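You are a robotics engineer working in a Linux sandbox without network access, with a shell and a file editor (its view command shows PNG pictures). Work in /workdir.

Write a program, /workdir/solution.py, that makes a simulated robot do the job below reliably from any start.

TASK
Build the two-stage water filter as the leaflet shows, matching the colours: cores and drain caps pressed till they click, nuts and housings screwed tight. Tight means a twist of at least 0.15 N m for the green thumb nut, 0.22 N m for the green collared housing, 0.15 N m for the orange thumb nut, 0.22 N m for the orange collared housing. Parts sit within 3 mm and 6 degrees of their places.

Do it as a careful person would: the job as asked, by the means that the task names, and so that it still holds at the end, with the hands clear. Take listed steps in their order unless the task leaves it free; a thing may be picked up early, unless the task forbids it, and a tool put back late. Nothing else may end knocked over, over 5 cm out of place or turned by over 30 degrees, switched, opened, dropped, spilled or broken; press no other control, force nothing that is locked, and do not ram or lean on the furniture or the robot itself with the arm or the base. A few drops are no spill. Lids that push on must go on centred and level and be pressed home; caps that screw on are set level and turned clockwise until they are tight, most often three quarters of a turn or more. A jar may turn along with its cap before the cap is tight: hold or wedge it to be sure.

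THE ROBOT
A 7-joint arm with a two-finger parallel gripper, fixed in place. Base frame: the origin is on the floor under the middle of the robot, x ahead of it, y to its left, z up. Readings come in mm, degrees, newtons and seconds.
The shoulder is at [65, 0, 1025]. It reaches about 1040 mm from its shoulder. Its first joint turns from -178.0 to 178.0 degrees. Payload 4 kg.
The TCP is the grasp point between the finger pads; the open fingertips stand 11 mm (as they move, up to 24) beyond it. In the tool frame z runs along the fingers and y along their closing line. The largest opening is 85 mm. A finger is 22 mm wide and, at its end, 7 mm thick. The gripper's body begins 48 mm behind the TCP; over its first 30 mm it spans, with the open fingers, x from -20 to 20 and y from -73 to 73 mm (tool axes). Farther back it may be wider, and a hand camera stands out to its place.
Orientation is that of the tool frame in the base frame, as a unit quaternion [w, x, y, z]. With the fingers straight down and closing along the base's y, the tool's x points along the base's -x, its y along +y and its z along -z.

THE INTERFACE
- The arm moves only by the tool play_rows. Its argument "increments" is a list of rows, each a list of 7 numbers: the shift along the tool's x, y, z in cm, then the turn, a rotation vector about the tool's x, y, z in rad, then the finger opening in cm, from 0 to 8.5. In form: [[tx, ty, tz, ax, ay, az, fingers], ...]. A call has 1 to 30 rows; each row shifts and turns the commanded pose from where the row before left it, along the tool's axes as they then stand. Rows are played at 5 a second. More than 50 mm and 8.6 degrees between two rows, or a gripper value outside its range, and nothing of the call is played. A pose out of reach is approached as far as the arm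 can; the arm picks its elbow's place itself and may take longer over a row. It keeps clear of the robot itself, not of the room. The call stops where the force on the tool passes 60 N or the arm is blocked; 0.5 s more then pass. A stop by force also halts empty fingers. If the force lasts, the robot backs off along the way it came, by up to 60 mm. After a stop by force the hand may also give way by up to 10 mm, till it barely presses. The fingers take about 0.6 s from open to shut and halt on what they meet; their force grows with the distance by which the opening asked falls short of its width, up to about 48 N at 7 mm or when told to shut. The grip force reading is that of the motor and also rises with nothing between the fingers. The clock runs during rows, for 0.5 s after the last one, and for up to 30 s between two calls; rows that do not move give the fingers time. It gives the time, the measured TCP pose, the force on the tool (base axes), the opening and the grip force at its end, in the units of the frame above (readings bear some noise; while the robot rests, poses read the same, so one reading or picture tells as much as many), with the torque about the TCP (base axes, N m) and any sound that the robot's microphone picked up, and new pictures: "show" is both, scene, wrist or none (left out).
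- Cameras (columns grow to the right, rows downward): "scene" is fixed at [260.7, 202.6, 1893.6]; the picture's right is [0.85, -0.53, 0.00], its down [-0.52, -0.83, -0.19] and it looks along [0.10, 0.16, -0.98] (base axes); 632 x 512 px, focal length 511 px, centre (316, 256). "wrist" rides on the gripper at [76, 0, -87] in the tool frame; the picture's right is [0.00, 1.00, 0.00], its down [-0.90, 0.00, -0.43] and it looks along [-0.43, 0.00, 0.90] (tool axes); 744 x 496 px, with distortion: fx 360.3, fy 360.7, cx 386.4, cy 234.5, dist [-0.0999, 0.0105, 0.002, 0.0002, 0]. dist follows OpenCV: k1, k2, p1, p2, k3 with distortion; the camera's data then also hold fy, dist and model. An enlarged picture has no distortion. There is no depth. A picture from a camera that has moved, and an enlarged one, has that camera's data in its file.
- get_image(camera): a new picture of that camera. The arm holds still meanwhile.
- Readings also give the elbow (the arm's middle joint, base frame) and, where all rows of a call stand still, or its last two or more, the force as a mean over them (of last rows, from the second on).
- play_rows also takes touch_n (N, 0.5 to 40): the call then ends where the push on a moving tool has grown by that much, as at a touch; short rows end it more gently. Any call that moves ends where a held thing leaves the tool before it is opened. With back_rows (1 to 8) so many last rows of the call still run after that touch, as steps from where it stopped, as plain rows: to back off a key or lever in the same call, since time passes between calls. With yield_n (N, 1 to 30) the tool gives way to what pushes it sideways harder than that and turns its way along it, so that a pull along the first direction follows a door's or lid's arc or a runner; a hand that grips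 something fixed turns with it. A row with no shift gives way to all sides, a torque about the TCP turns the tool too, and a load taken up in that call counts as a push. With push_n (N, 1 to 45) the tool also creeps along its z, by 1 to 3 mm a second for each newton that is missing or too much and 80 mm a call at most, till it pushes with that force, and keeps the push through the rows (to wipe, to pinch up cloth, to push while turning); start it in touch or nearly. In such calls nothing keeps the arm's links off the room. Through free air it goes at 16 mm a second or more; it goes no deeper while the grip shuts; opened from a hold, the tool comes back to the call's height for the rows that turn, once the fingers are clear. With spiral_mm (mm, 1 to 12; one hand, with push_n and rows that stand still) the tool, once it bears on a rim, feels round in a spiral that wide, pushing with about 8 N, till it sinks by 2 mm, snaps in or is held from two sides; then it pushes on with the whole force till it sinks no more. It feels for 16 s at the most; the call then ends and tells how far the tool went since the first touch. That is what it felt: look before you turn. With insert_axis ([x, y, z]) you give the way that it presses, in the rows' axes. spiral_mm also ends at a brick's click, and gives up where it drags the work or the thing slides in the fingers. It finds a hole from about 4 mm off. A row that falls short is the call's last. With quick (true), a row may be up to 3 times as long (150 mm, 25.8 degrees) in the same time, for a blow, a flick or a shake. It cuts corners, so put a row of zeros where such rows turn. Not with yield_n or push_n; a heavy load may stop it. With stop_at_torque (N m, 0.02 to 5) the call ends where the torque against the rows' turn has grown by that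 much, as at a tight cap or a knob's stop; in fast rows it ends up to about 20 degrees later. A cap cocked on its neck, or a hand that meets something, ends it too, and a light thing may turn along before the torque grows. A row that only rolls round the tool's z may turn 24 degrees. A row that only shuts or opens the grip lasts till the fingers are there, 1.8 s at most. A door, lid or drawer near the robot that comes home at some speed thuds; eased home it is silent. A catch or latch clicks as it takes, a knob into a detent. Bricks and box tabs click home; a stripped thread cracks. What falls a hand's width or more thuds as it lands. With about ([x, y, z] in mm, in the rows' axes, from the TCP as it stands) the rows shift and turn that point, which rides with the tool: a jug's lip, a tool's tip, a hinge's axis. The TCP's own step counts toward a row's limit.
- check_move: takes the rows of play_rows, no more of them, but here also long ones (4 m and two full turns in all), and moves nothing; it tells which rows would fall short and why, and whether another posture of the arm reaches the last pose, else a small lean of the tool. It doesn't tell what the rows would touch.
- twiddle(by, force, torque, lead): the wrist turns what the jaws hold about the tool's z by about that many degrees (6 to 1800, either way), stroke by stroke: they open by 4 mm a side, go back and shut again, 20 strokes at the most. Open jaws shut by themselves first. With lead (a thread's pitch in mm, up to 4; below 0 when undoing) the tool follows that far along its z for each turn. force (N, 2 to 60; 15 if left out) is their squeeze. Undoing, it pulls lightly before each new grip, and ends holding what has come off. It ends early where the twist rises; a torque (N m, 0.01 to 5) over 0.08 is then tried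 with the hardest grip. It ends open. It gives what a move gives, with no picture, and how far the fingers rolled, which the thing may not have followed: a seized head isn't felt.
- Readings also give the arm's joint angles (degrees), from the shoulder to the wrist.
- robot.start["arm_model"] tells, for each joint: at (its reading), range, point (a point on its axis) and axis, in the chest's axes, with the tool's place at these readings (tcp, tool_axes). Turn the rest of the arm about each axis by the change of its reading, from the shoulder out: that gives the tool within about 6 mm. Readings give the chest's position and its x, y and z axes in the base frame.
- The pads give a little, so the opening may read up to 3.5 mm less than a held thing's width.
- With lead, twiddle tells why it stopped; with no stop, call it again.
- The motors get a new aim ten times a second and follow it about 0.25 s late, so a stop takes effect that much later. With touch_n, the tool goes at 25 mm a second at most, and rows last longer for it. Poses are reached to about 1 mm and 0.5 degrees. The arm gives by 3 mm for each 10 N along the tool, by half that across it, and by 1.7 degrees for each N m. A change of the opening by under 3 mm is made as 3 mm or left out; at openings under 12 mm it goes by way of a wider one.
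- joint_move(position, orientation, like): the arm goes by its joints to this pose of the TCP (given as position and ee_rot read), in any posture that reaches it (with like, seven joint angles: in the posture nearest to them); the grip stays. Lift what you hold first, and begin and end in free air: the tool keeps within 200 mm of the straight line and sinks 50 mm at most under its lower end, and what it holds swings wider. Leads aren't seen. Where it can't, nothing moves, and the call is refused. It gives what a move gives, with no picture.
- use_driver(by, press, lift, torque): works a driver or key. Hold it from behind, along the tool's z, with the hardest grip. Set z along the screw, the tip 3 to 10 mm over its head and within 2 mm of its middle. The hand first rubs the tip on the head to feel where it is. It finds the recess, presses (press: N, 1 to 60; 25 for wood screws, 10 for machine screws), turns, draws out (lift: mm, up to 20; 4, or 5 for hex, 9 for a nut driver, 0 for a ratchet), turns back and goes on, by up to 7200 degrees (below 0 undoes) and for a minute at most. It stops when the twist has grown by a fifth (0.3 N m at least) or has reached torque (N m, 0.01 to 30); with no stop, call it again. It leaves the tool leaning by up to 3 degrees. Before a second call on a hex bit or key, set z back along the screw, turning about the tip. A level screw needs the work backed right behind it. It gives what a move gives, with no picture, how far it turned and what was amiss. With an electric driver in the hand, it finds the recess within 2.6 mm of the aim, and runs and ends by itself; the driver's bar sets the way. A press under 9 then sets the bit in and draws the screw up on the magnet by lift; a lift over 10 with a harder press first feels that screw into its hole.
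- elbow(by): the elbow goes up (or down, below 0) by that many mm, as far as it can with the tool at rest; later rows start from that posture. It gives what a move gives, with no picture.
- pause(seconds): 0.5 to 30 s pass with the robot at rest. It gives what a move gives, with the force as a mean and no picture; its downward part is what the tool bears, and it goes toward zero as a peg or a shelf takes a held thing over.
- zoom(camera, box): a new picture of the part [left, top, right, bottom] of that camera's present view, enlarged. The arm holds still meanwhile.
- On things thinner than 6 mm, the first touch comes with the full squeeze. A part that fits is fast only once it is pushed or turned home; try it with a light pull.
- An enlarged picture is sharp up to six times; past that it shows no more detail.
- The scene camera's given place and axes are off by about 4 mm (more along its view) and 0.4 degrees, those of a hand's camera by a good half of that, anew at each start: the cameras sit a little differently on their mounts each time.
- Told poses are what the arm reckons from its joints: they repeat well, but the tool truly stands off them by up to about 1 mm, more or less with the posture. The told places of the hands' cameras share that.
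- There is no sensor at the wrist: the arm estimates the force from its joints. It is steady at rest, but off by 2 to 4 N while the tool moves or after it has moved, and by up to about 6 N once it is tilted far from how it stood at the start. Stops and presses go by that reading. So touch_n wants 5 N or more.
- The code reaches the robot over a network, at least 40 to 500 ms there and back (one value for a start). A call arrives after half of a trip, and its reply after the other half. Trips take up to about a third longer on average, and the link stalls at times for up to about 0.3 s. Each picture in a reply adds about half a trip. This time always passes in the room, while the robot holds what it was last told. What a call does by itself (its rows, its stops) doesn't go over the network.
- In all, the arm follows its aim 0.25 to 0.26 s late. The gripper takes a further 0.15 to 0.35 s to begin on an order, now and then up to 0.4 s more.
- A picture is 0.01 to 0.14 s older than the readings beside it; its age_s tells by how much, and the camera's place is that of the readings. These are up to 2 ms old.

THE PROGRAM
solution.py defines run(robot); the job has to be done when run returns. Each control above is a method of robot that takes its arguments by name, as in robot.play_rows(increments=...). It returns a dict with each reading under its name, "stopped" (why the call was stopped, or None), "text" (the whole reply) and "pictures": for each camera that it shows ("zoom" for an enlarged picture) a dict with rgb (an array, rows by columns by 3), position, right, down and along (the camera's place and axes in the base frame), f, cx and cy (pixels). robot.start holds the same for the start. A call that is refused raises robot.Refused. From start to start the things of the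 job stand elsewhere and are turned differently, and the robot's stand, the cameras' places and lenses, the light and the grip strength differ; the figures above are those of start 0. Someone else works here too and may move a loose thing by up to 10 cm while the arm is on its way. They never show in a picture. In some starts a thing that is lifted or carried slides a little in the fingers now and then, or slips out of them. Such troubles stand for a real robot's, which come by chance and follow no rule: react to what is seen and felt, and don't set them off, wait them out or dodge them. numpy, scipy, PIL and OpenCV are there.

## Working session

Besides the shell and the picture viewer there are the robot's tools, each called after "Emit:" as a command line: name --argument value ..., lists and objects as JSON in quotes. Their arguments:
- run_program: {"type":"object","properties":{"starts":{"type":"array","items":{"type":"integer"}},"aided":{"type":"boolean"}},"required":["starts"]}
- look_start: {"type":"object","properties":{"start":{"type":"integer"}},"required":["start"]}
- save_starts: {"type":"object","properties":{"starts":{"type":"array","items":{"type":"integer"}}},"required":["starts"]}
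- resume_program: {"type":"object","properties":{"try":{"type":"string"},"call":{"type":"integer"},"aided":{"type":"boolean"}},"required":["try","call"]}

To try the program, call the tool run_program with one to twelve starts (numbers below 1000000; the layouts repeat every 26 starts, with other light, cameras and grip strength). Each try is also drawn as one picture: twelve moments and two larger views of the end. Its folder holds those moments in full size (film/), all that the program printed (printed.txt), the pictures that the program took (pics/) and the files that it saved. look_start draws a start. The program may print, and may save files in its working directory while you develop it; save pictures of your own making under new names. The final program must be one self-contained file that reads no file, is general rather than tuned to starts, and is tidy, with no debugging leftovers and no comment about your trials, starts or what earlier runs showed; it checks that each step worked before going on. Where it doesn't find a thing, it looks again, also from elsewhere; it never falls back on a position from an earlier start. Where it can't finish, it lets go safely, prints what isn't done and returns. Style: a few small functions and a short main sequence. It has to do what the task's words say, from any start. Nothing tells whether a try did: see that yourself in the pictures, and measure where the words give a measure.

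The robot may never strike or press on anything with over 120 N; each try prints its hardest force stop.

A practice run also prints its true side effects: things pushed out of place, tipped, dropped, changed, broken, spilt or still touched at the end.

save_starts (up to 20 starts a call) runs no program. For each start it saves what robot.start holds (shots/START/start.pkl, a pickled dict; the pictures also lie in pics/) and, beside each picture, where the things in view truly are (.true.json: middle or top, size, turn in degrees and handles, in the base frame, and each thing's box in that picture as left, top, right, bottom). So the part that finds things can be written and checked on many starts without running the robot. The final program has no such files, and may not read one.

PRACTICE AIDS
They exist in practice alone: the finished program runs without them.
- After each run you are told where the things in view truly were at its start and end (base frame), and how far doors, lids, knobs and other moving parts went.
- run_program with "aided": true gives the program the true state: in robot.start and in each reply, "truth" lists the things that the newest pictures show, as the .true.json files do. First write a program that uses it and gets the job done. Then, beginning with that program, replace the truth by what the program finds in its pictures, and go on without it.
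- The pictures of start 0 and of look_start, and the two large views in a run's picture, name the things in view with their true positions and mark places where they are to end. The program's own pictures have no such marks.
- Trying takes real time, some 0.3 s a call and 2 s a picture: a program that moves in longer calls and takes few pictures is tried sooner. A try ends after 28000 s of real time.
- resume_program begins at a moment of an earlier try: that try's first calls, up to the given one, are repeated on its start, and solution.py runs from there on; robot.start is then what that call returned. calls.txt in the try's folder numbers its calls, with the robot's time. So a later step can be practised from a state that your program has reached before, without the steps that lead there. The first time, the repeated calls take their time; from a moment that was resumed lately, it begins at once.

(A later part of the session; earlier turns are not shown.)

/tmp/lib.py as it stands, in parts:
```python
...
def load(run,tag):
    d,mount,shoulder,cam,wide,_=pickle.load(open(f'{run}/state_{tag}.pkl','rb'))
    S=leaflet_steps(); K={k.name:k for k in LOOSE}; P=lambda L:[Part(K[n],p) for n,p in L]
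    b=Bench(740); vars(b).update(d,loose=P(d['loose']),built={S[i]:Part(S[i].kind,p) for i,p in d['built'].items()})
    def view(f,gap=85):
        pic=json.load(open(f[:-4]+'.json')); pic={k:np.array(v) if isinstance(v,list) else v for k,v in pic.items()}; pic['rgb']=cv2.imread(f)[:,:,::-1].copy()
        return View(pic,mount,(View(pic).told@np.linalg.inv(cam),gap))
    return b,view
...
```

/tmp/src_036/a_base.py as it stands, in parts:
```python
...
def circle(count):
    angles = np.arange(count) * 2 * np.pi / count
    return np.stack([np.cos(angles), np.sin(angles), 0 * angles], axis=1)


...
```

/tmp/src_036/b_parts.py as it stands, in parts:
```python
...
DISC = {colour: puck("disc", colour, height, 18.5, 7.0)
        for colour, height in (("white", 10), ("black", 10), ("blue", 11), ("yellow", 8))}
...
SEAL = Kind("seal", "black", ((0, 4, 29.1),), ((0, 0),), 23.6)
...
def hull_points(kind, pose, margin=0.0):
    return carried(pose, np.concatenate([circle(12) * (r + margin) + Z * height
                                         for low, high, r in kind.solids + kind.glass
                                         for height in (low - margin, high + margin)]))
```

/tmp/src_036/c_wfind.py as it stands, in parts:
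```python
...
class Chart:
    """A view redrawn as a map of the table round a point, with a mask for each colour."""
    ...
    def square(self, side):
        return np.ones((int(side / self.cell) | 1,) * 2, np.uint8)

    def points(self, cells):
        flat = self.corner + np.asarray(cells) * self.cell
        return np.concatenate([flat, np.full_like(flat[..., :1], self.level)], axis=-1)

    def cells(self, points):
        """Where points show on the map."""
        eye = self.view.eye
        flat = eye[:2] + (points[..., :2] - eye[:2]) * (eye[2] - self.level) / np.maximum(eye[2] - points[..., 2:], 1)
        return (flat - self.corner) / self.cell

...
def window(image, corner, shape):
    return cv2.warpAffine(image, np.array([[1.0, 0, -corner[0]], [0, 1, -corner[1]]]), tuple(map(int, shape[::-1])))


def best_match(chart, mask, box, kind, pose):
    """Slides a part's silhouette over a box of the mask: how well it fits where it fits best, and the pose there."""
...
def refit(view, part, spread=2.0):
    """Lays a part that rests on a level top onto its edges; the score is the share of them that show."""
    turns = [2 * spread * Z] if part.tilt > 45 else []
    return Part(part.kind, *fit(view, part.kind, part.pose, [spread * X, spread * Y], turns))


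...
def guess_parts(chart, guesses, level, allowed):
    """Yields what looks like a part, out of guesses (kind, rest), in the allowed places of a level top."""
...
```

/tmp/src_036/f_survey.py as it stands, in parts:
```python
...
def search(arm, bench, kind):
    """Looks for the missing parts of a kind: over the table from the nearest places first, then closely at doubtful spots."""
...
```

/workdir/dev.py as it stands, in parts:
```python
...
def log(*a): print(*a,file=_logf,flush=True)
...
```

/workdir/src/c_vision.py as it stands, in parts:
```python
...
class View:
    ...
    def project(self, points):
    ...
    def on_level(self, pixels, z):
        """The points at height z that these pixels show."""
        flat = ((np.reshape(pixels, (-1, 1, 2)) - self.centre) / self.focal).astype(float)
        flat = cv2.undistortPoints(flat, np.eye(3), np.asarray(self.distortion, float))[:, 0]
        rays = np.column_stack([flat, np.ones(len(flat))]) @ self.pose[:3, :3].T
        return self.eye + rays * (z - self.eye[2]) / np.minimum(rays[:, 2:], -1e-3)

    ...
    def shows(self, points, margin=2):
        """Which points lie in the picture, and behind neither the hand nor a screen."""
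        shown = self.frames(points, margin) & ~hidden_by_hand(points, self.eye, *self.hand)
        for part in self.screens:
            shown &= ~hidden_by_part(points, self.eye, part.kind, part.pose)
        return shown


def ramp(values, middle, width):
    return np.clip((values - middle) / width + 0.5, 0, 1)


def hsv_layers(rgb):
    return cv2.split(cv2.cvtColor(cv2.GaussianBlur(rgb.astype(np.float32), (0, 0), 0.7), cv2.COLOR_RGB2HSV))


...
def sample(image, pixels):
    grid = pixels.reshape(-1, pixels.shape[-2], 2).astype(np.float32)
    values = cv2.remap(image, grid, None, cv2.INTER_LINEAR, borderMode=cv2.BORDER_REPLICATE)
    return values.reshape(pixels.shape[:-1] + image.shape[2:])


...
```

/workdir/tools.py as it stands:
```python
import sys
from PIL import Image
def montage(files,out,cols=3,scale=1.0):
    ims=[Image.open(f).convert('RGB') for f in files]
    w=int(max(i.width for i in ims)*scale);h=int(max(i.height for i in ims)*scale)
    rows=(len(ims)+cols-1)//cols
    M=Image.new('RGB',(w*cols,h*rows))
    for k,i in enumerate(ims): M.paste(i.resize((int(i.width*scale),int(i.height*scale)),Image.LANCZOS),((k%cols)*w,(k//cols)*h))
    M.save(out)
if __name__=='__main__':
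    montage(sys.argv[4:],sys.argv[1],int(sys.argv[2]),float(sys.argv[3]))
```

View /tmp/m.png

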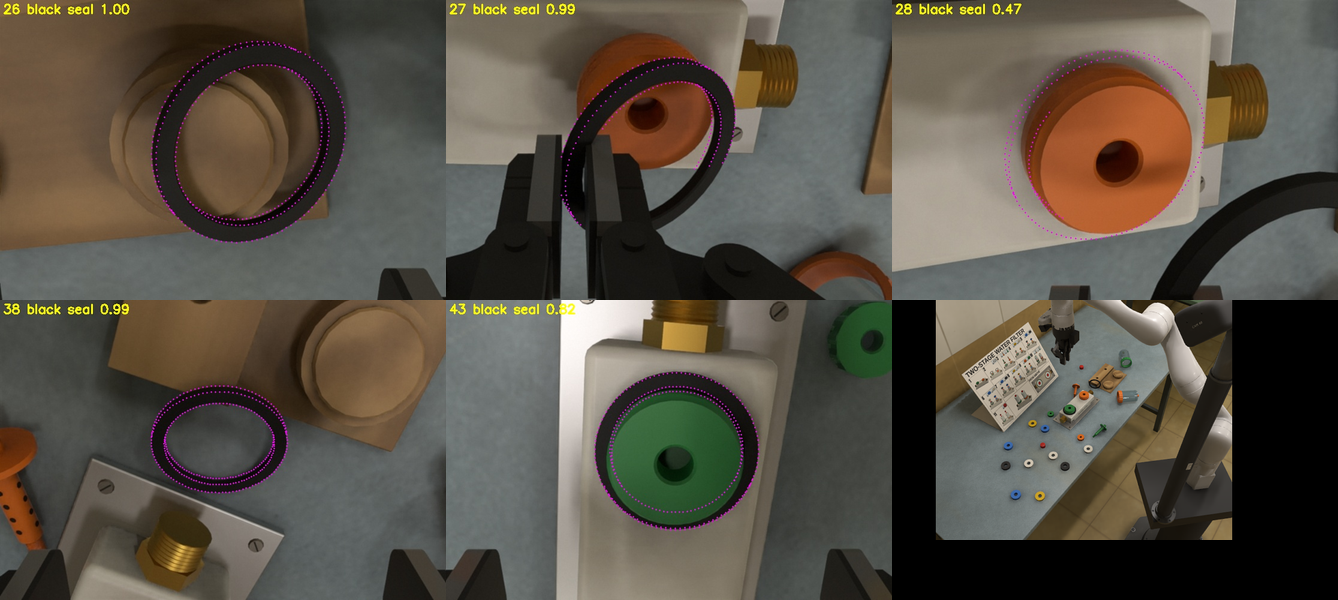

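```bash
cd /workdir && cat > /tmp/t1.py <<'EOF'
exec(open('/tmp/lib.py').read())
run='runs/043_start59'
b,view=load(run,'00')
print(b.pegs,b.stand,[(p.kind.name,p.middle) for p in b.loose if p.kind is SEAL])
Fs=sorted(glob.glob(run+'/pics/*_wrist.png'))[2:16]
ims=[]
for f in Fs:
    v=view(f); c=Chart(v,v.on_level(v.centre,745)[0])
    P=np.array([[471,253,760.],[540,193,760]])
    if not v.shows(P,30).all(): continue
    mid=c.cells(P.mean(0)).astype(int); s=int(90/c.cell)
    m=c.masks['black'].copy()
    G=list(guess_parts(c,[(SEAL,SEAL.rests[0])],758,lambda p:np.ones(len(p),bool)))
    print(f,[(g.middle,round(g.score,2),round(refit(v,g).score,2)) for g in G])
    grid=c.points(np.dstack(np.meshgrid(np.arange(800),np.arange(800)))); rgb=sample(v.rgb,v.project(grid))
    cr=lambda a:cv2.resize(window(a,mid-s,(2*s,2*s)),(260,260))
    ims.append(np.vstack([cr(rgb[:,:,::-1].copy()),cv2.cvtColor(cr((m*255).astype(np.uint8)),cv2.COLOR_GRAY2BGR)]))
cv2.imwrite('/tmp/m.png',np.hstack(ims))
EOF
python3 /tmp/t1.py
```

```text
[] [] [('black seal', array([472.4, 253.4, 759.8]))]
runs/043_start59/pics/031_wrist.png [(array([543.3, 190.8, 760. ]), 0.62, np.float64(1.0))]
runs/043_start59/pics/034_wrist.png [(array([471.6, 252.8, 760. ]), 0.53, np.float64(1.0))]
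runs/043_start59/pics/042_wrist.png []
runs/043_start59/pics/046_wrist.png [(array([543.1, 191.5, 760. ]), 0.53, np.float64(1.0))]
runs/043_start59/pics/049_wrist.png []
runs/043_start59/pics/054_wrist.png [(array([539.8, 192.9, 760. ]), 0.69, np.float64(1.0)), (array([470.2, 253.9, 760. ]), 0.69, np.float64(1.0))]
runs/043_start59/pics/057_wrist.png [(array([472.3, 251.8, 760. ]), 0.64, np.float64(1.0))]
runs/043_start59/pics/069_wrist.png []
```

View /tmp/m.png

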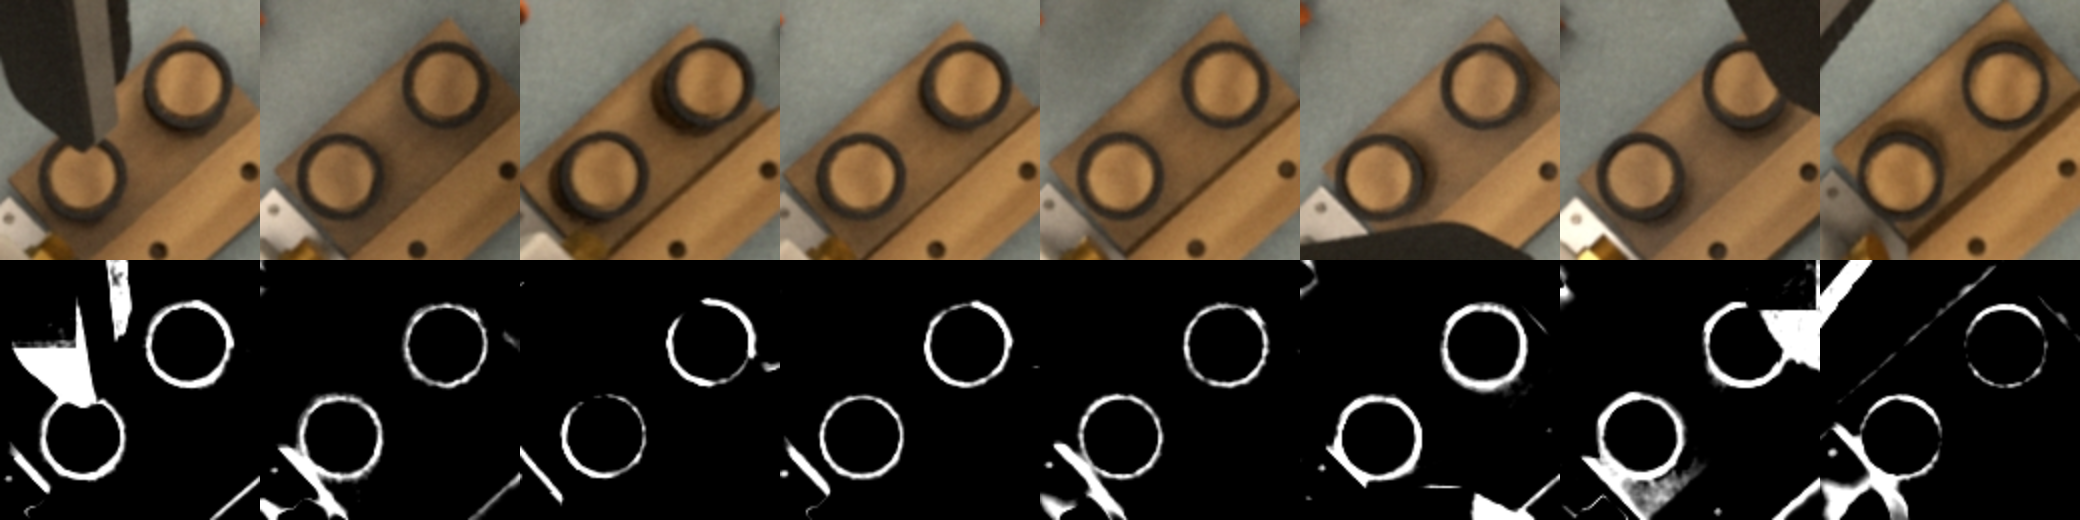

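```bash
cd /workdir && cat > /tmp/t2.py <<'EOF'
exec(open('/tmp/lib.py').read())
from multiprocessing import Pool
import os
def variants(c,v):
    grid=c.points(np.dstack(np.meshgrid(np.arange(800),np.arange(800)))); rgb=sample(v.rgb,v.project(grid)).astype(np.float32)
    _,sat,val=hsv_layers(rgb); red,_,blue=cv2.split(np.log(cv2.GaussianBlur(rgb,(0,0),1.2)+4))
    pale=c.framed&(sat<.3)&(val>50); w=red-blue-np.percentile((red-blue)[pale],20)
    dk=cv2.morphologyEx(np.log(val+4),cv2.MORPH_BLACKHAT,c.square(44))
    th=cv2.morphologyEx(np.log(val+4),cv2.MORPH_BLACKHAT,c.square(13))
    base=ramp(w,.05,.06)*ramp(dk,.38,.2)*c.framed
    return w,[c.masks['black'],base*ramp(-w,-.65,.15),base*ramp(-w,-.75,.15),ramp(th,.25,.2)*c.framed*ramp(w,.0,.06)]
def job(run):
    b,view=load(run,'00')
    seals=[p for p in b.loose if p.kind is SEAL]; discs=[p for p in b.loose if p.kind is DISC['black']]
    Fs=sorted(glob.glob(run+'/pics/*_wrist.png'))[2:6]; S=[];D=[];W=[]
    for f in Fs:
        v=view(f); c=Chart(v,v.on_level(v.centre,745)[0]); w,M=variants(c,v)
        for p in seals+discs:
            if not v.shows(hull_points(p.kind,p.pose),10).all(): continue
            box=np.array([*(c.cells(p.middle)-8).astype(int),16,16])
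            (S if p.kind is SEAL else D).append([best_match(c,m.astype(np.float32),box,p.kind,p.pose)[0] for m in M])
            if p.kind is SEAL: W.append([np.median(sample(w,c.cells(p.middle+circle(20)*r))) for r in (26.3,12)])
    np.set_printoptions(precision=2)
    return f'{run[5:]:12} seal min {np.min(S,0)} mean {np.mean(S,0)} disc {np.min(D,0)[:3] if D else 0} warm {np.mean(W,0)}'
R=sorted(glob.glob('runs/043_*')+glob.glob('runs/042_*')+glob.glob('runs/036_*'))
R=list({r.split('_')[1]:r for r in R}.values())
print('\n'.join(Pool(os.cpu_count()).map(job,R)))
EOF
python3 /tmp/t2.py; nproc
```

```text
036_start2   seal min [0.71 0.65 0.51 0.63] mean [0.76 0.73 0.64 0.74] disc [0.7 0.7 0.7] warm [0.32 0.73]
042_start26  seal min [0.67 0.72 0.59 0.62] mean [0.78 0.77 0.7  0.73] disc [0.71 0.71 0.71] warm [0.36 0.74]
036_start27  seal min [0.72 0.65 0.53 0.61] mean [0.77 0.73 0.64 0.71] disc [0.82 0.82 0.82] warm [0.32 0.73]
036_start29  seal min [0.48 0.57 0.39 0.62] mean [0.62 0.68 0.57 0.73] disc [0.75 0.75 0.75] warm [0.29 0.73]
036_start30  seal min [0.68 0.56 0.55 0.76] mean [0.73 0.57 0.55 0.78] disc [0.78 0.78 0.78] warm [0.32 0.66]
036_start31  seal min [0.59 0.55 0.55 0.73] mean [0.63 0.56 0.56 0.74] disc [0.8 0.8 0.8] warm [0.31 0.62]
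036_start32  seal min [0.75 0.67 0.53 0.6 ] mean [0.79 0.74 0.64 0.71] disc [0.88 0.88 0.88] warm [0.32 0.72]
036_start34  seal min [0.63 0.56 0.52 0.61] mean [0.73 0.68 0.6  0.76] disc [0.75 0.75 0.75] warm [0.32 0.72]
036_start7   seal min [0.57 0.51 0.46 0.61] mean [0.66 0.69 0.61 0.73] disc [0.87 0.87 0.87] warm [0.36 0.72]
036_start9   seal min [0.66 0.59 0.52 0.58] mean [0.74 0.72 0.62 0.7 ] disc [0.85 0.85 0.85] warm [0.31 0.73]
042_start28  seal min [0.7  0.69 0.59 0.62] mean [0.76 0.74 0.67 0.74] disc [0.68 0.68 0.68] warm [0.34 0.74]
042_start33  seal min [0.47 0.43 0.4  0.72] mean [0.62 0.56 0.5  0.75] disc [0.81 0.81 0.81] warm [0.35 0.7 ]
042_start35  seal min [0.61 0.58 0.52 0.6 ] mean [0.72 0.71 0.62 0.71] disc [0.83 0.83 0.83] warm [0.29 0.73]
042_start36  seal min [0.65 0.61 0.6  0.78] mean [0.65 0.61 0.6  0.78] disc [0.85 0.85 0.85] warm [0.38 0.67]
042_start37  seal min [0.66 0.63 0.62 0.73] mean [0.73 0.7  0.68 0.76] disc [0.73 0.73 0.73] warm [0.3  0.67]
042_start38  seal min [0.37 0.78 0.68 0.76] mean [0.47 0.79 0.73 0.79] disc [0.8 0.8 0.8] warm [0.49 0.78]
042_start52  seal min [0.68 0.71 0.63 0.59] mean [0.78 0.76 0.69 0.73] disc [0.7 0.7 0.7] warm [0.38 0.73]
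043_start53  seal min [0.72 0.59 0.49 0.68] mean [0.75 0.63 0.56 0.74] disc [0.82 0.82 0.82] warm [0.35 0.7 ]
042_start55  seal min [0.73 0.69 0.5  0.62] mean [0.76 0.74 0.63 0.74] disc [0.75 0.75 0.75] warm [0.34 0.75]
043_start56  seal min [0.66 0.55 0.54 0.79] mean [0.69 0.58 0.58 0.8 ] disc [0.77 0.77 0.77] warm [0.33 0.65]
042_start57  seal min [0.54 0.51 0.51 0.74] mean [0.6  0.54 0.54 0.75] disc [0.82 0.82 0.82] warm [0.3  0.62]
043_start54  seal min [0.64 0.67 0.55 0.61] mean [0.74 0.73 0.64 0.73] disc [0.73 0.73 0.73] warm [0.32 0.74]
043_start58  seal min [0.66 0.7  0.53 0.64] mean [0.74 0.76 0.66 0.74] disc [0.85 0.85 0.85] warm [0.33 0.73]
043_start59  seal min [0.54 0.48 0.43 0.75] mean [0.54 0.48 0.43 0.75] disc [0.83 0.83 0.83] warm [0.41 0.71]
043_start60  seal min [0.64 0.57 0.52 0.6 ] mean [0.76 0.73 0.65 0.74] disc [0.74 0.74 0.74] warm [0.36 0.74]
043_start61  seal min [0.73 0.63 0.57 0.61] mean [0.79 0.73 0.65 0.73] disc [0.85 0.85 0.85] warm [0.34 0.73]
043_start62  seal min [0.67 0.62 0.61 0.78] mean [0.69 0.63 0.63 0.78] disc [0.82 0.82 0.82] warm [0.33 0.6 ]
043_start63  seal min [0.74 0.57 0.53 0.74] mean [0.78 0.66 0.62 0.74] disc [0.71 0.71 0.71] warm [0.3  0.68]
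043_start64  seal min [0.56 0.77 0.63 0.75] mean [0.65 0.78 0.69 0.79] disc [0.81 0.81 0.81] warm [0.45 0.75]
043_start78  seal min [0.71 0.73 0.62 0.61] mean [0.79 0.77 0.7  0.75] disc [0.73 0.73 0.73] warm [0.37 0.74]
043_start81  seal min [0.74 0.66 0.52 0.72] mean [0.79 0.73 0.64 0.76] disc [0.76 0.76 0.76] warm [0.37 0.73]
2
```

```bash
cd /workdir && W=120 ./L 043_start60 "## step 1 " "## step 2 " | grep -v "^ >\|^ <" | grep -A4 -B1 "gap 5[5-8]\.\| fit " | grep "gap 5[5-8]\| loc \| fit " | head -40; echo; W=170 ./L 043_start53 "## step 16" "## step 17" | grep -A14 "> screw_tight" | head -22
```

```text
 fit 27 black seal [509.1 327.8 758.4] tilt 0.0 moved [0.3 0. 0.4] 0.0deg share 0.98
 91 p2 t 189.4 [508.5, 327.8, 776.0] gap 57.2 21.4 
 92 p3 t 190.8 [511.2, 327.2, 779.1] gap 56.1 15.5 
 loc 28 black seal [509.9 327.7 758.4] tilt 0.3 of 13 share 1.00
 fit 29 black seal [509.7 327.7 758.3] tilt 0.0 moved [0.1 0.1 0.2] 0.0deg share 1.00
 101 p2 t 206.8 [509.5, 328.5, 775.9] gap 57.2 18.3 
 102 p3 t 208.2 [511.1, 327.9, 779.0] gap 56.3 12.9 
 loc 30 black seal [510. 327.6 758.6] tilt 0.4 of 13 share 1.00
 fit 31 black seal [509.9 327.3 758.1] tilt 0.0 moved [0.1 0.1 0. ] 0.0deg share 1.00
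 111 p2 t 224.7 [509.1, 328.2, 775.6] gap 56.8 17.4 
 112 p3 t 226.1 [511.1, 327.8, 778.9] gap 56.3 15.4 
 loc 32 black seal [509.3 328. 758.8] tilt 0.4 of 13 share 1.00
 fit 33 black seal [508.9 328.1 758.2] tilt 0.0 moved [-0.1 0. 0.2] 0.0deg share 1.00
 121 p2 t 242.3 [508.4, 328.2, 776.0] gap 56.8 17.7 
 122 p3 t 243.7 [511.2, 327.7, 779.1] gap 56.3 14.7 
 loc 34 black seal [509.7 328. 758.9] tilt 0.5 of 13 share 1.00
 fit 35 black seal [509.5 328. 758.2] tilt 0.0 moved [0.2 0.1 0.2] 0.0deg share 1.00
 131 p2 t 260.1 [509.1, 328.5, 775.6] gap 56.3 17.4 
 loc 36 black seal [510.5 327.7 758.5] tilt 0.3 of 13 share 1.00
 fit 40 black seal [510.1 328. 758.3] tilt 0.0 moved [0. 0. 0.2] 0.0deg share 1.00
 148 p2 t 295.0 [510.3, 327.3, 776.3] gap 57.6 21.7 
 149 p3 t 296.4 [510.1, 325.9, 778.7] gap 57.6 21.4 
 loc 41 black seal [510.3 327.6 758.7] tilt 0.9 of 13 share 1.00
 fit 42 black seal [510.1 327.6 758.4] tilt 0.0 moved [0.1 0.1 0.4] 0.0deg share 1.00
 158 p2 t 312.9 [510.7, 327.9, 776.1] gap 57.6 21.8 
 159 p3 t 314.3 [511.2, 325.6, 779.3] gap 55.2 13.5 
 loc 43 black seal [510.2 328.1 758.9] tilt 0.9 of 13 share 1.00
 fit 44 black seal [510.3 328. 758.4] tilt 0.0 moved [0.3 0.1 0.3] 0.0deg share 1.00
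 168 p2 t 330.6 [509.9, 328.1, 776.2] gap 57.2 20.6 
 loc 45 black seal [510.2 327.5 759.2] tilt 3.5 of 13 share 1.00
 fit 46 black seal [509.8 327.8 758.7] tilt 0.0 moved [0. 0.1 0.6] 0.0deg share 1.00
 179 p2 t 349.7 [510.2, 328.0, 776.5] gap 57.2 17.3 
 180 p3 t 351.1 [509.7, 326.1, 779.1] gap 57.2 17.5 
 loc 47 black seal [510.7 327.3 759.4] tilt 5.7 of 13 share 1.00
```

```bash
cd /workdir && W=170 ./L 043_start56 "## step 2 " "free_hand" | tail -22; W=170 ./L 043_start56 "## step 16 " "free_hand" | tail -16
```

```text
 fit 31 green core [307.9 449.3 818.6] tilt 3.9 moved [ 4.4 -0.4 -1.1] 4.1deg share 0.75
 fit 32 green core [309.4 447. 825.8] tilt 17.8 moved [ 6. -2.6 6.1] 17.9deg share 0.91
 < in_hand merit 4.8 ylr [-10. 67. -0.4] held [-27. 1.2 36.6] cpu 0.2
 133 p11 t 290.3 [293.1, 448.4, 864.5] gap 12.2 37.5 
 > in_hand
 fit 33 green core [304.8 449.7 820.4] tilt 2.2 moved [1.6 0.6 0.3] 2.2deg share 0.83
 fit 34 green core [304.9 449.7 821.4] tilt 2.9 moved [1.7 0.6 1.3] 2.9deg share 0.84
 fit 35 green core [296.9 448.7 820.9] tilt 3.1 moved [-6.4 -0.4 0.8] 3.1deg share 0.82
 < in_hand merit 4.8 ylr [ 9.9 49.2 0.2] held [-25.7 0.9 37.7] cpu 0.2
 135 p2 t 292.4 [294.0, 448.1, 849.6] gap 12.2 37.0 
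 136 p2 t 293.6 [294.0, 448.7, 849.0] gap 12.2 37.6 
 137 p2 t 294.9 [294.6, 449.7, 848.8] gap 12.2 37.6 
 138 p2 t 296.1 [294.6, 449.6, 849.0] gap 12.2 37.3 
 139 p4 {'touch_n': 7} t 297.6 [295.3, 448.7, 847.1] gap 12.2 37.8 row 3: TOUCH 
 140 p9 {'push_n': 10, 'spiral_mm': 4} t 315.1 [303.7, 447.2, 842.9] gap 11.5 38.4 
 
 141 p9 {'push_n': 10, 'spiral_mm': 4} t 332.2 [310.4, 452.1, 842.1] gap 11.5 37.7 
 
 142 p9 {'push_n': 10, 'spiral_mm': 4} t 349.3 [316.2, 444.2, 838.6] gap 11.5 37.7 
 
 ! deliver the green core does not go into its place
 > free_hand
 492 p14 t 1490.5 [51.6, 499.7, 817.2] gap 65.3 0.0 
 493 p2 t 1491.9 [51.7, 499.7, 817.5] gap 65.3 0.1 
 494 p10 {'touch_n': 8} t 1494.8 [52.3, 499.7, 772.9] gap 65.3 0.1 
 495 p2 t 1497.2 [52.2, 499.7, 773.2] gap 53.1 37.5 
 496 p6 {'touch_n': 20} t 1500.1 [52.1, 499.1, 797.5] gap 50.9 37.4 
 < take merit 5.1 ylr [180.4 -35.9 -0. ] held [-40.2 -0.3 34.7] cpu 0.0
 > deliver
 497 p30 t 1507.4 [252.8, 503.7, 940.8] gap 50.9 36.8 
 498 p5 t 1509.2 [298.8, 448.8, 938.3] gap 50.9 37.0 
 > in_hand
 fit 136 green housing [304.3 450.8 887.7] tilt 2.0 moved [-0.4 0.8 2.1] 2.2deg share 0.48
 fit 137 green housing [304.1 450.6 888.1] tilt 1.9 moved [-0.6 0.6 2.5] 2.1deg share 0.48
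 fit 138 green housing [315.4 451.7 882.1] tilt 15.8 moved [10.7 1.7 -3.5] 15.6deg share 0.00
 ! in_hand the green housing cannot be made out in the fingers
 ! deliver the green housing cannot be made out in the fingers
 > free_hand
```

```bash
cd /workdir && grep -B14 -A22 "! screw_tight" runs/043_start53/log.txt | sed -E 's/ +/ /g; s/ q \[[^]]*\]//' | cut -c1-230; python3 tools.py /tmp/m.png 3 0.6 runs/043_start56/fit_{032,034,035,136}.jpg runs/043_start78/fit_03{1,4}.jpg
```

```text
(no output)
```

View /tmp/m.png

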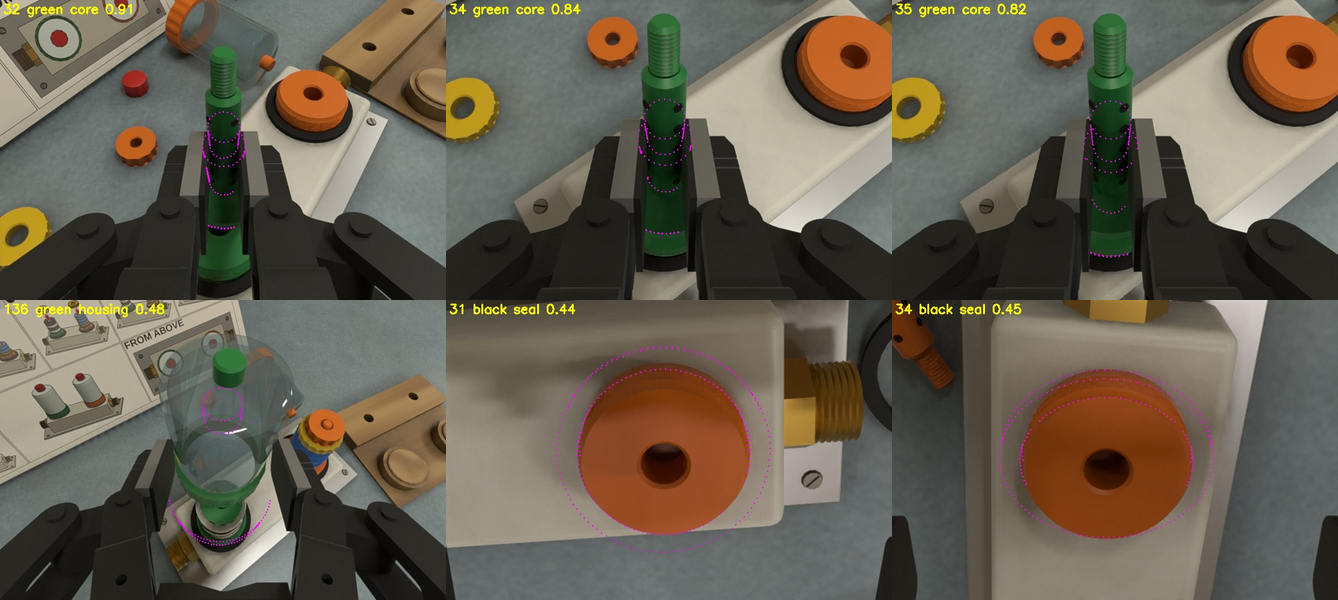

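```bash
cd /workdir && grep -B12 -A12 "shut on nothing" runs/043_start53/log.txt | sed -E 's/ +/ /g; s/ q \[[^]]*\]//' | cut -c1-210 | head -40; grep -B12 "fit 30 green core" runs/043_start56/log.txt | sed -E 's/ +/ /g; s/ q \[[^]]*\]//' | cut -c1-170; ls runs/043_start56/pics | grep zoom.png | sed -n 20,32p | tr '\n' ' '; head -3 runs/043_start56/calls.txt; grep -n "zoom" runs/043_start56/calls.txt | sed -n 20,30p | cut -c1-100
```

```text
 loc 131 green housing [410.1 344.4 794. ] tilt 0.2 of 1 share 0.98
 loc 132 green housing [410.1 344.4 794. ] tilt 0.2 of 9 share 0.98
 loc 133 green housing [410.1 344.4 793.7] tilt 0.1 of 9 share 0.98
 stage [-0.4 -0.5 6.2] tilt 0.2 0.98
 473 play 4 t 1256.2 [410.3, 344.6, 890.9] F [-0.8, -0.5, 1.2] gap 65.2 0.1 
 474 play 2 t 1257.2 [410.4, 344.6, 890.8] F [-0.8, -0.6, 1.2] gap 65.2 0.1 
 475 play 2 t 1258.2 [410.4, 344.9, 892.0] F [1.2, -1.6, 0.6] gap 65.2 0.0 
 476 play 2 t 1259.1 [410.3, 344.8, 891.8] F [1.2, -1.6, 0.7] gap 65.2 0.1 
 477 play 5 {'touch_n': 7} t 1260.7 [410.4, 345.2, 871.4] F [-1.0, -2.5, 1.1] gap 65.2 0.0 
 478 twid 0 {'by': 720, 'torque': 0.55, 'lead': 2.0} t 1310.0 [411.5, 344.9, 868.3] F [0.2, -1.8, 1.1] gap 66.4 0.1 
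 | fingers rolled: 720.0 | strokes: 5
 479 play 2 t 1310.9 [411.0, 344.1, 871.4] F [-2.0, -0.8, -0.2] gap 66.4 0.0 
 480 twid 0 {'by': 720, 'torque': 0.55, 'lead': 2.0} t 1374.4 [373.1, 344.6, 856.5] F [0.3, -1.8, 1.5] gap 0.0 31.0 the grip shut on nothing 
 | fingers rolled: 256.0 | strokes: 7 | stopped: the grip shut on nothing
 > free_hand
 481 play 2 t 1375.4 [373.1, 344.6, 856.5] F [0.4, -2.1, 1.4] gap 0.0 30.3 
 482 play 2 t 1376.8 [373.1, 344.6, 856.5] F [0.6, -2.1, 1.4] gap 10.0 0.0 
 483 play 4 t 1378.1 [371.9, 344.2, 926.7] F [-0.2, -0.7, 0.3] gap 10.0 0.0 
 484 play 6 t 1379.9 [372.5, 344.0, 1029.4] F [0.1, 0.3, 0.3] gap 10.0 0.0 
 485 join 0 t 1384.9 [372.6, 344.4, 1029.8] F [0.8, -4.2, 0.8] gap 10.0 0.0 
 > take_stock
 486 play 16 t 1389.7 [411.2, 344.6, 936.8] F [0.8, -1.0, -0.8] gap 85.2 0.0 
 loc 134 green housing [410.5 344.7 789.8] tilt 0.3 of 1 share 0.99
 loc 135 green housing [410.6 344.6 788.4] tilt 0.1 of 9 share 0.99
 loc 136 green housing [410.6 344.6 788.4] tilt 0.1 of 9 share 0.99
 stage [-0. -0.2 1.9] tilt 0.3 0.99
 > take
 124 play 13 t 265.8 [563.0, 92.6, 810.9] F [-0.4, 2.1, 0.7] gap 23.7 0.0 
 125 play 2 t 267.1 [563.0, 92.7, 811.1] F [-0.5, 2.1, 0.6] gap 23.7 0.1 
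 126 play 2 t 268.4 [563.0, 92.8, 812.4] F [-0.7, 2.2, 0.3] gap 23.7 0.0 
 127 play 10 {'touch_n': 8} t 271.3 [563.3, 92.7, 766.8] F [-0.7, 2.0, -0.2] gap 23.7 0.1 
 128 play 2 t 273.0 [563.4, 92.7, 767.1] F [-0.9, 1.7, -0.2] gap 12.2 37.3 
 129 play 6 {'touch_n': 20} t 275.0 [563.9, 92.6, 793.0] F [0.0, 1.6, 0.4] gap 12.2 37.8 
 < take merit 4.8 ylr [-20.4 -36.1 0. ] held [-35.1 -0.4 33.2] cpu 0.0
 > deliver
 130 play 30 t 282.1 [400.4, 477.1, 880.6] F [0.8, -1.9, -1.2] gap 12.2 38.4 
 131 play 10 t 286.5 [286.8, 452.5, 865.0] F [1.0, 0.2, -0.9] gap 12.2 37.6 
 > in_hand
 fit 30 green core [305.1 449.4 819.7] tilt 2.4 moved [ 1.7 -0.2 0. ] 2.6deg share 0.73
148_zoom.png 152_zoom.png 162_zoom.png 165_zoom.png 190_zoom.png 193_zoom.png 203_zoom.png 209_zoom.png 220_zoom.png 226_zoom.png 239_zoom.png 248_zoom.png 254_zoom.png 1 1.1 s play_rows
2 8.4 s joint_move
3 8.8 s get_image
120:120 254.2 s zoom
123:123 261.2 s zoom
132:132 286.9 s zoom
134:134 290.7 s zoom
155:155 380.9 s zoom
158:158 389.7 s zoom
166:166 413.5 s zoom
172:172 427.5 s zoom
182:182 452.9 s zoom
187:187 467.5 s zoom
199:199 499.4 s zoom
```

```bash
cd /workdir && grep -E "^ +(47[6-9]|48[0-9]|49[0-9]) " runs/043_start53/log.txt | sed -E 's/ +/ /g' | cut -c1-190 | head -30; echo; for r in runs/043_* runs/036_*; do grep -h -B1 " twid " $r/log.txt | python3 -c "
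import sys,re,numpy as np
L=[l for l in sys.stdin if ' t ' in l]
P=lambda l:np.array(re.search(r't [\d.]+ \[([^]]*)\]',l)[1].split(','),float)
print('$r',' '.join('%.0f'%np.linalg.norm((P(b)-P(a))[:2]) for a,b in zip(L,L[1:]) if ' twid ' in b))"; done
```

```text
 476 play 2 t 1259.1 [410.3, 344.8, 891.8] F [1.2, -1.6, 0.7] gap 65.2 0.1 q [ 37 34 -12 90 8 56 -1] 
 477 play 5 {'touch_n': 7} t 1260.7 [410.4, 345.2, 871.4] F [-1.0, -2.5, 1.1] gap 65.2 0.0 q [ 37 36 -12 92 9 54 -2] 
 478 twid 0 {'by': 720, 'torque': 0.55, 'lead': 2.0} t 1310.0 [411.5, 344.9, 868.3] F [0.2, -1.8, 1.1] gap 66.4 0.1 q [ 66 38 36 93 -27 57 -151] 
 479 play 2 t 1310.9 [411.0, 344.1, 871.4] F [-2.0, -0.8, -0.2] gap 66.4 0.0 q [ 67 38 37 93 -27 57 -151] 
 480 twid 0 {'by': 720, 'torque': 0.55, 'lead': 2.0} t 1374.4 [373.1, 344.6, 856.5] F [0.3, -1.8, 1.5] gap 0.0 31.0 q [ 92 59 84 102 -62 77 4] the grip shut on nothing 
 481 play 2 t 1375.4 [373.1, 344.6, 856.5] F [0.4, -2.1, 1.4] gap 0.0 30.3 q [ 92 59 84 102 -62 77 4] 
 482 play 2 t 1376.8 [373.1, 344.6, 856.5] F [0.6, -2.1, 1.4] gap 10.0 0.0 q [ 92 59 84 102 -62 77 4] 
 483 play 4 t 1378.1 [371.9, 344.2, 926.7] F [-0.2, -0.7, 0.3] gap 10.0 0.0 q [ 93 54 89 97 -55 84 0] 
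 484 play 6 t 1379.9 [372.5, 344.0, 1029.4] F [0.1, 0.3, 0.3] gap 10.0 0.0 q [ 94 47 94 85 -48 95 -7] 
 485 join 0 t 1384.9 [372.6, 344.4, 1029.8] F [0.8, -4.2, 0.8] gap 10.0 0.0 q [47 22 -1 81 0 76 0] 
 486 play 16 t 1389.7 [411.2, 344.6, 936.8] F [0.8, -1.0, -0.8] gap 85.2 0.0 q [ 34 31 -17 86 10 64 67] 
 488 play 6 t 1392.8 [411.1, 344.4, 943.7] F [-1.0, -1.6, -0.1] gap 85.2 0.0 q [ 34 31 -17 86 10 65 68] 
 490 play 4 t 1394.4 [410.4, 344.7, 890.8] F [1.0, -0.9, 1.4] gap 65.2 0.0 q [ 34 35 -16 90 11 56 66] 
 491 play 2 t 1395.3 [410.5, 344.7, 891.1] F [1.0, -0.9, 1.4] gap 65.2 0.0 q [ 34 34 -16 90 11 56 66] 
 492 play 5 {'touch_n': 7} t 1396.9 [410.7, 345.1, 870.9] F [-0.9, -2.2, 2.9] gap 65.2 0.0 q [ 34 36 -16 92 12 54 66] 
 493 twid 0 {'by': 720, 'torque': 0.55, 'lead': 2.0} t 1412.8 [411.0, 344.4, 870.6] F [-1.3, -1.5, 1.1] gap 66.4 0.0 q [44 35 -1 92 0 53 8] the twist at the wrist rose to the torque asked fo
 494 play 2 t 1413.8 [410.2, 345.0, 871.9] F [0.3, -1.4, 0.7] gap 66.4 0.0 q [44 35 -1 92 0 53 8] 
 495 twid 0 {'by': 720, 'torque': 0.55, 'lead': 2.0} t 1425.3 [411.5, 345.1, 871.8] F [0.0, -3.4, 0.3] gap 66.4 0.0 q [44 35 -1 92 0 53 6] the twist at the wrist rose to the torque asked for
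 496 play 8 t 1427.4 [410.7, 345.3, 1029.9] F [-1.0, -1.2, 0.3] gap 66.4 0.0 q [44 26 -1 76 0 78 6] 
 497 join 0 t 1428.6 [410.9, 345.3, 1029.4] F [-0.2, -2.1, 0.5] gap 66.4 0.1 q [44 26 0 76 0 78 0] 
 498 play 16 t 1432.8 [410.5, 344.7, 938.1] F [-0.4, -0.8, 0.4] gap 85.2 0.0 q [ 54 30 16 87 -9 64 -67] 

runs/043_start53 1 1 0 0 1 1 1 1 1 0 1 38 1 1 1 2 1
runs/043_start54 2 3 2 1 1 2 1 1 1 1 2 1 2 1 1 1
runs/043_start56 1 1 1 2 1 1 1 1 2 1 1 1 1 2 1 1
runs/043_start58 1 1 2 2 1 1 1 2 2 1 2 2 2 1 0 1
runs/043_start59 
runs/043_start60 2 1 1 1 2 1 1 1 1 0 1 1 1 1 1 1
runs/043_start61 2 1 2 2 1 1 1 2 1 1 1 1 0 1 0
runs/043_start62 2 2 1 1 1 1 2 2 1 1 1 1 1 1 1 0
runs/043_start63 1 1 1 1 1 2 0 0 0 0 1 1 0 1 1 0
runs/043_start64 0 2 2 1 0 0 0 1 0 0 1 1 1 1 1 0
runs/043_start78 
runs/043_start81 2 2 2 1 1 1 2 1 1 1 1 3 1 1 2 1
runs/036_start2 0 1 2 2 1 2 2 2 1 1 1 1 1 2 0 1
runs/036_start26 
runs/036_start27 1 0 1 0 0 1 1 1 1 1 1 0 0 1 1 1
runs/036_start29 1 1 1 0 1 1 1 1 1 0 0 1 1 0 1 0
runs/036_start30 1 2 0 2 1 1 0 2 1 1 1 1 1 1 1 1
runs/036_start31 1 1 1 1 2 2 1 2 1 0 2 1 1 1 1 1
runs/036_start32 2 1 1 2 1 1 1 1 1 1 1 1 0 1 2 0
runs/036_start34 2 2 2 1 0 1 2 1 1 1 2 1 2 1 1 0
runs/036_start7 0 1 2 0 1 1 2 2 2 2 1 1 0 1 1 0
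runs/036_start9 1 1 1 1 1 1 1 1 1 1 1 2 0 2 1 0
```

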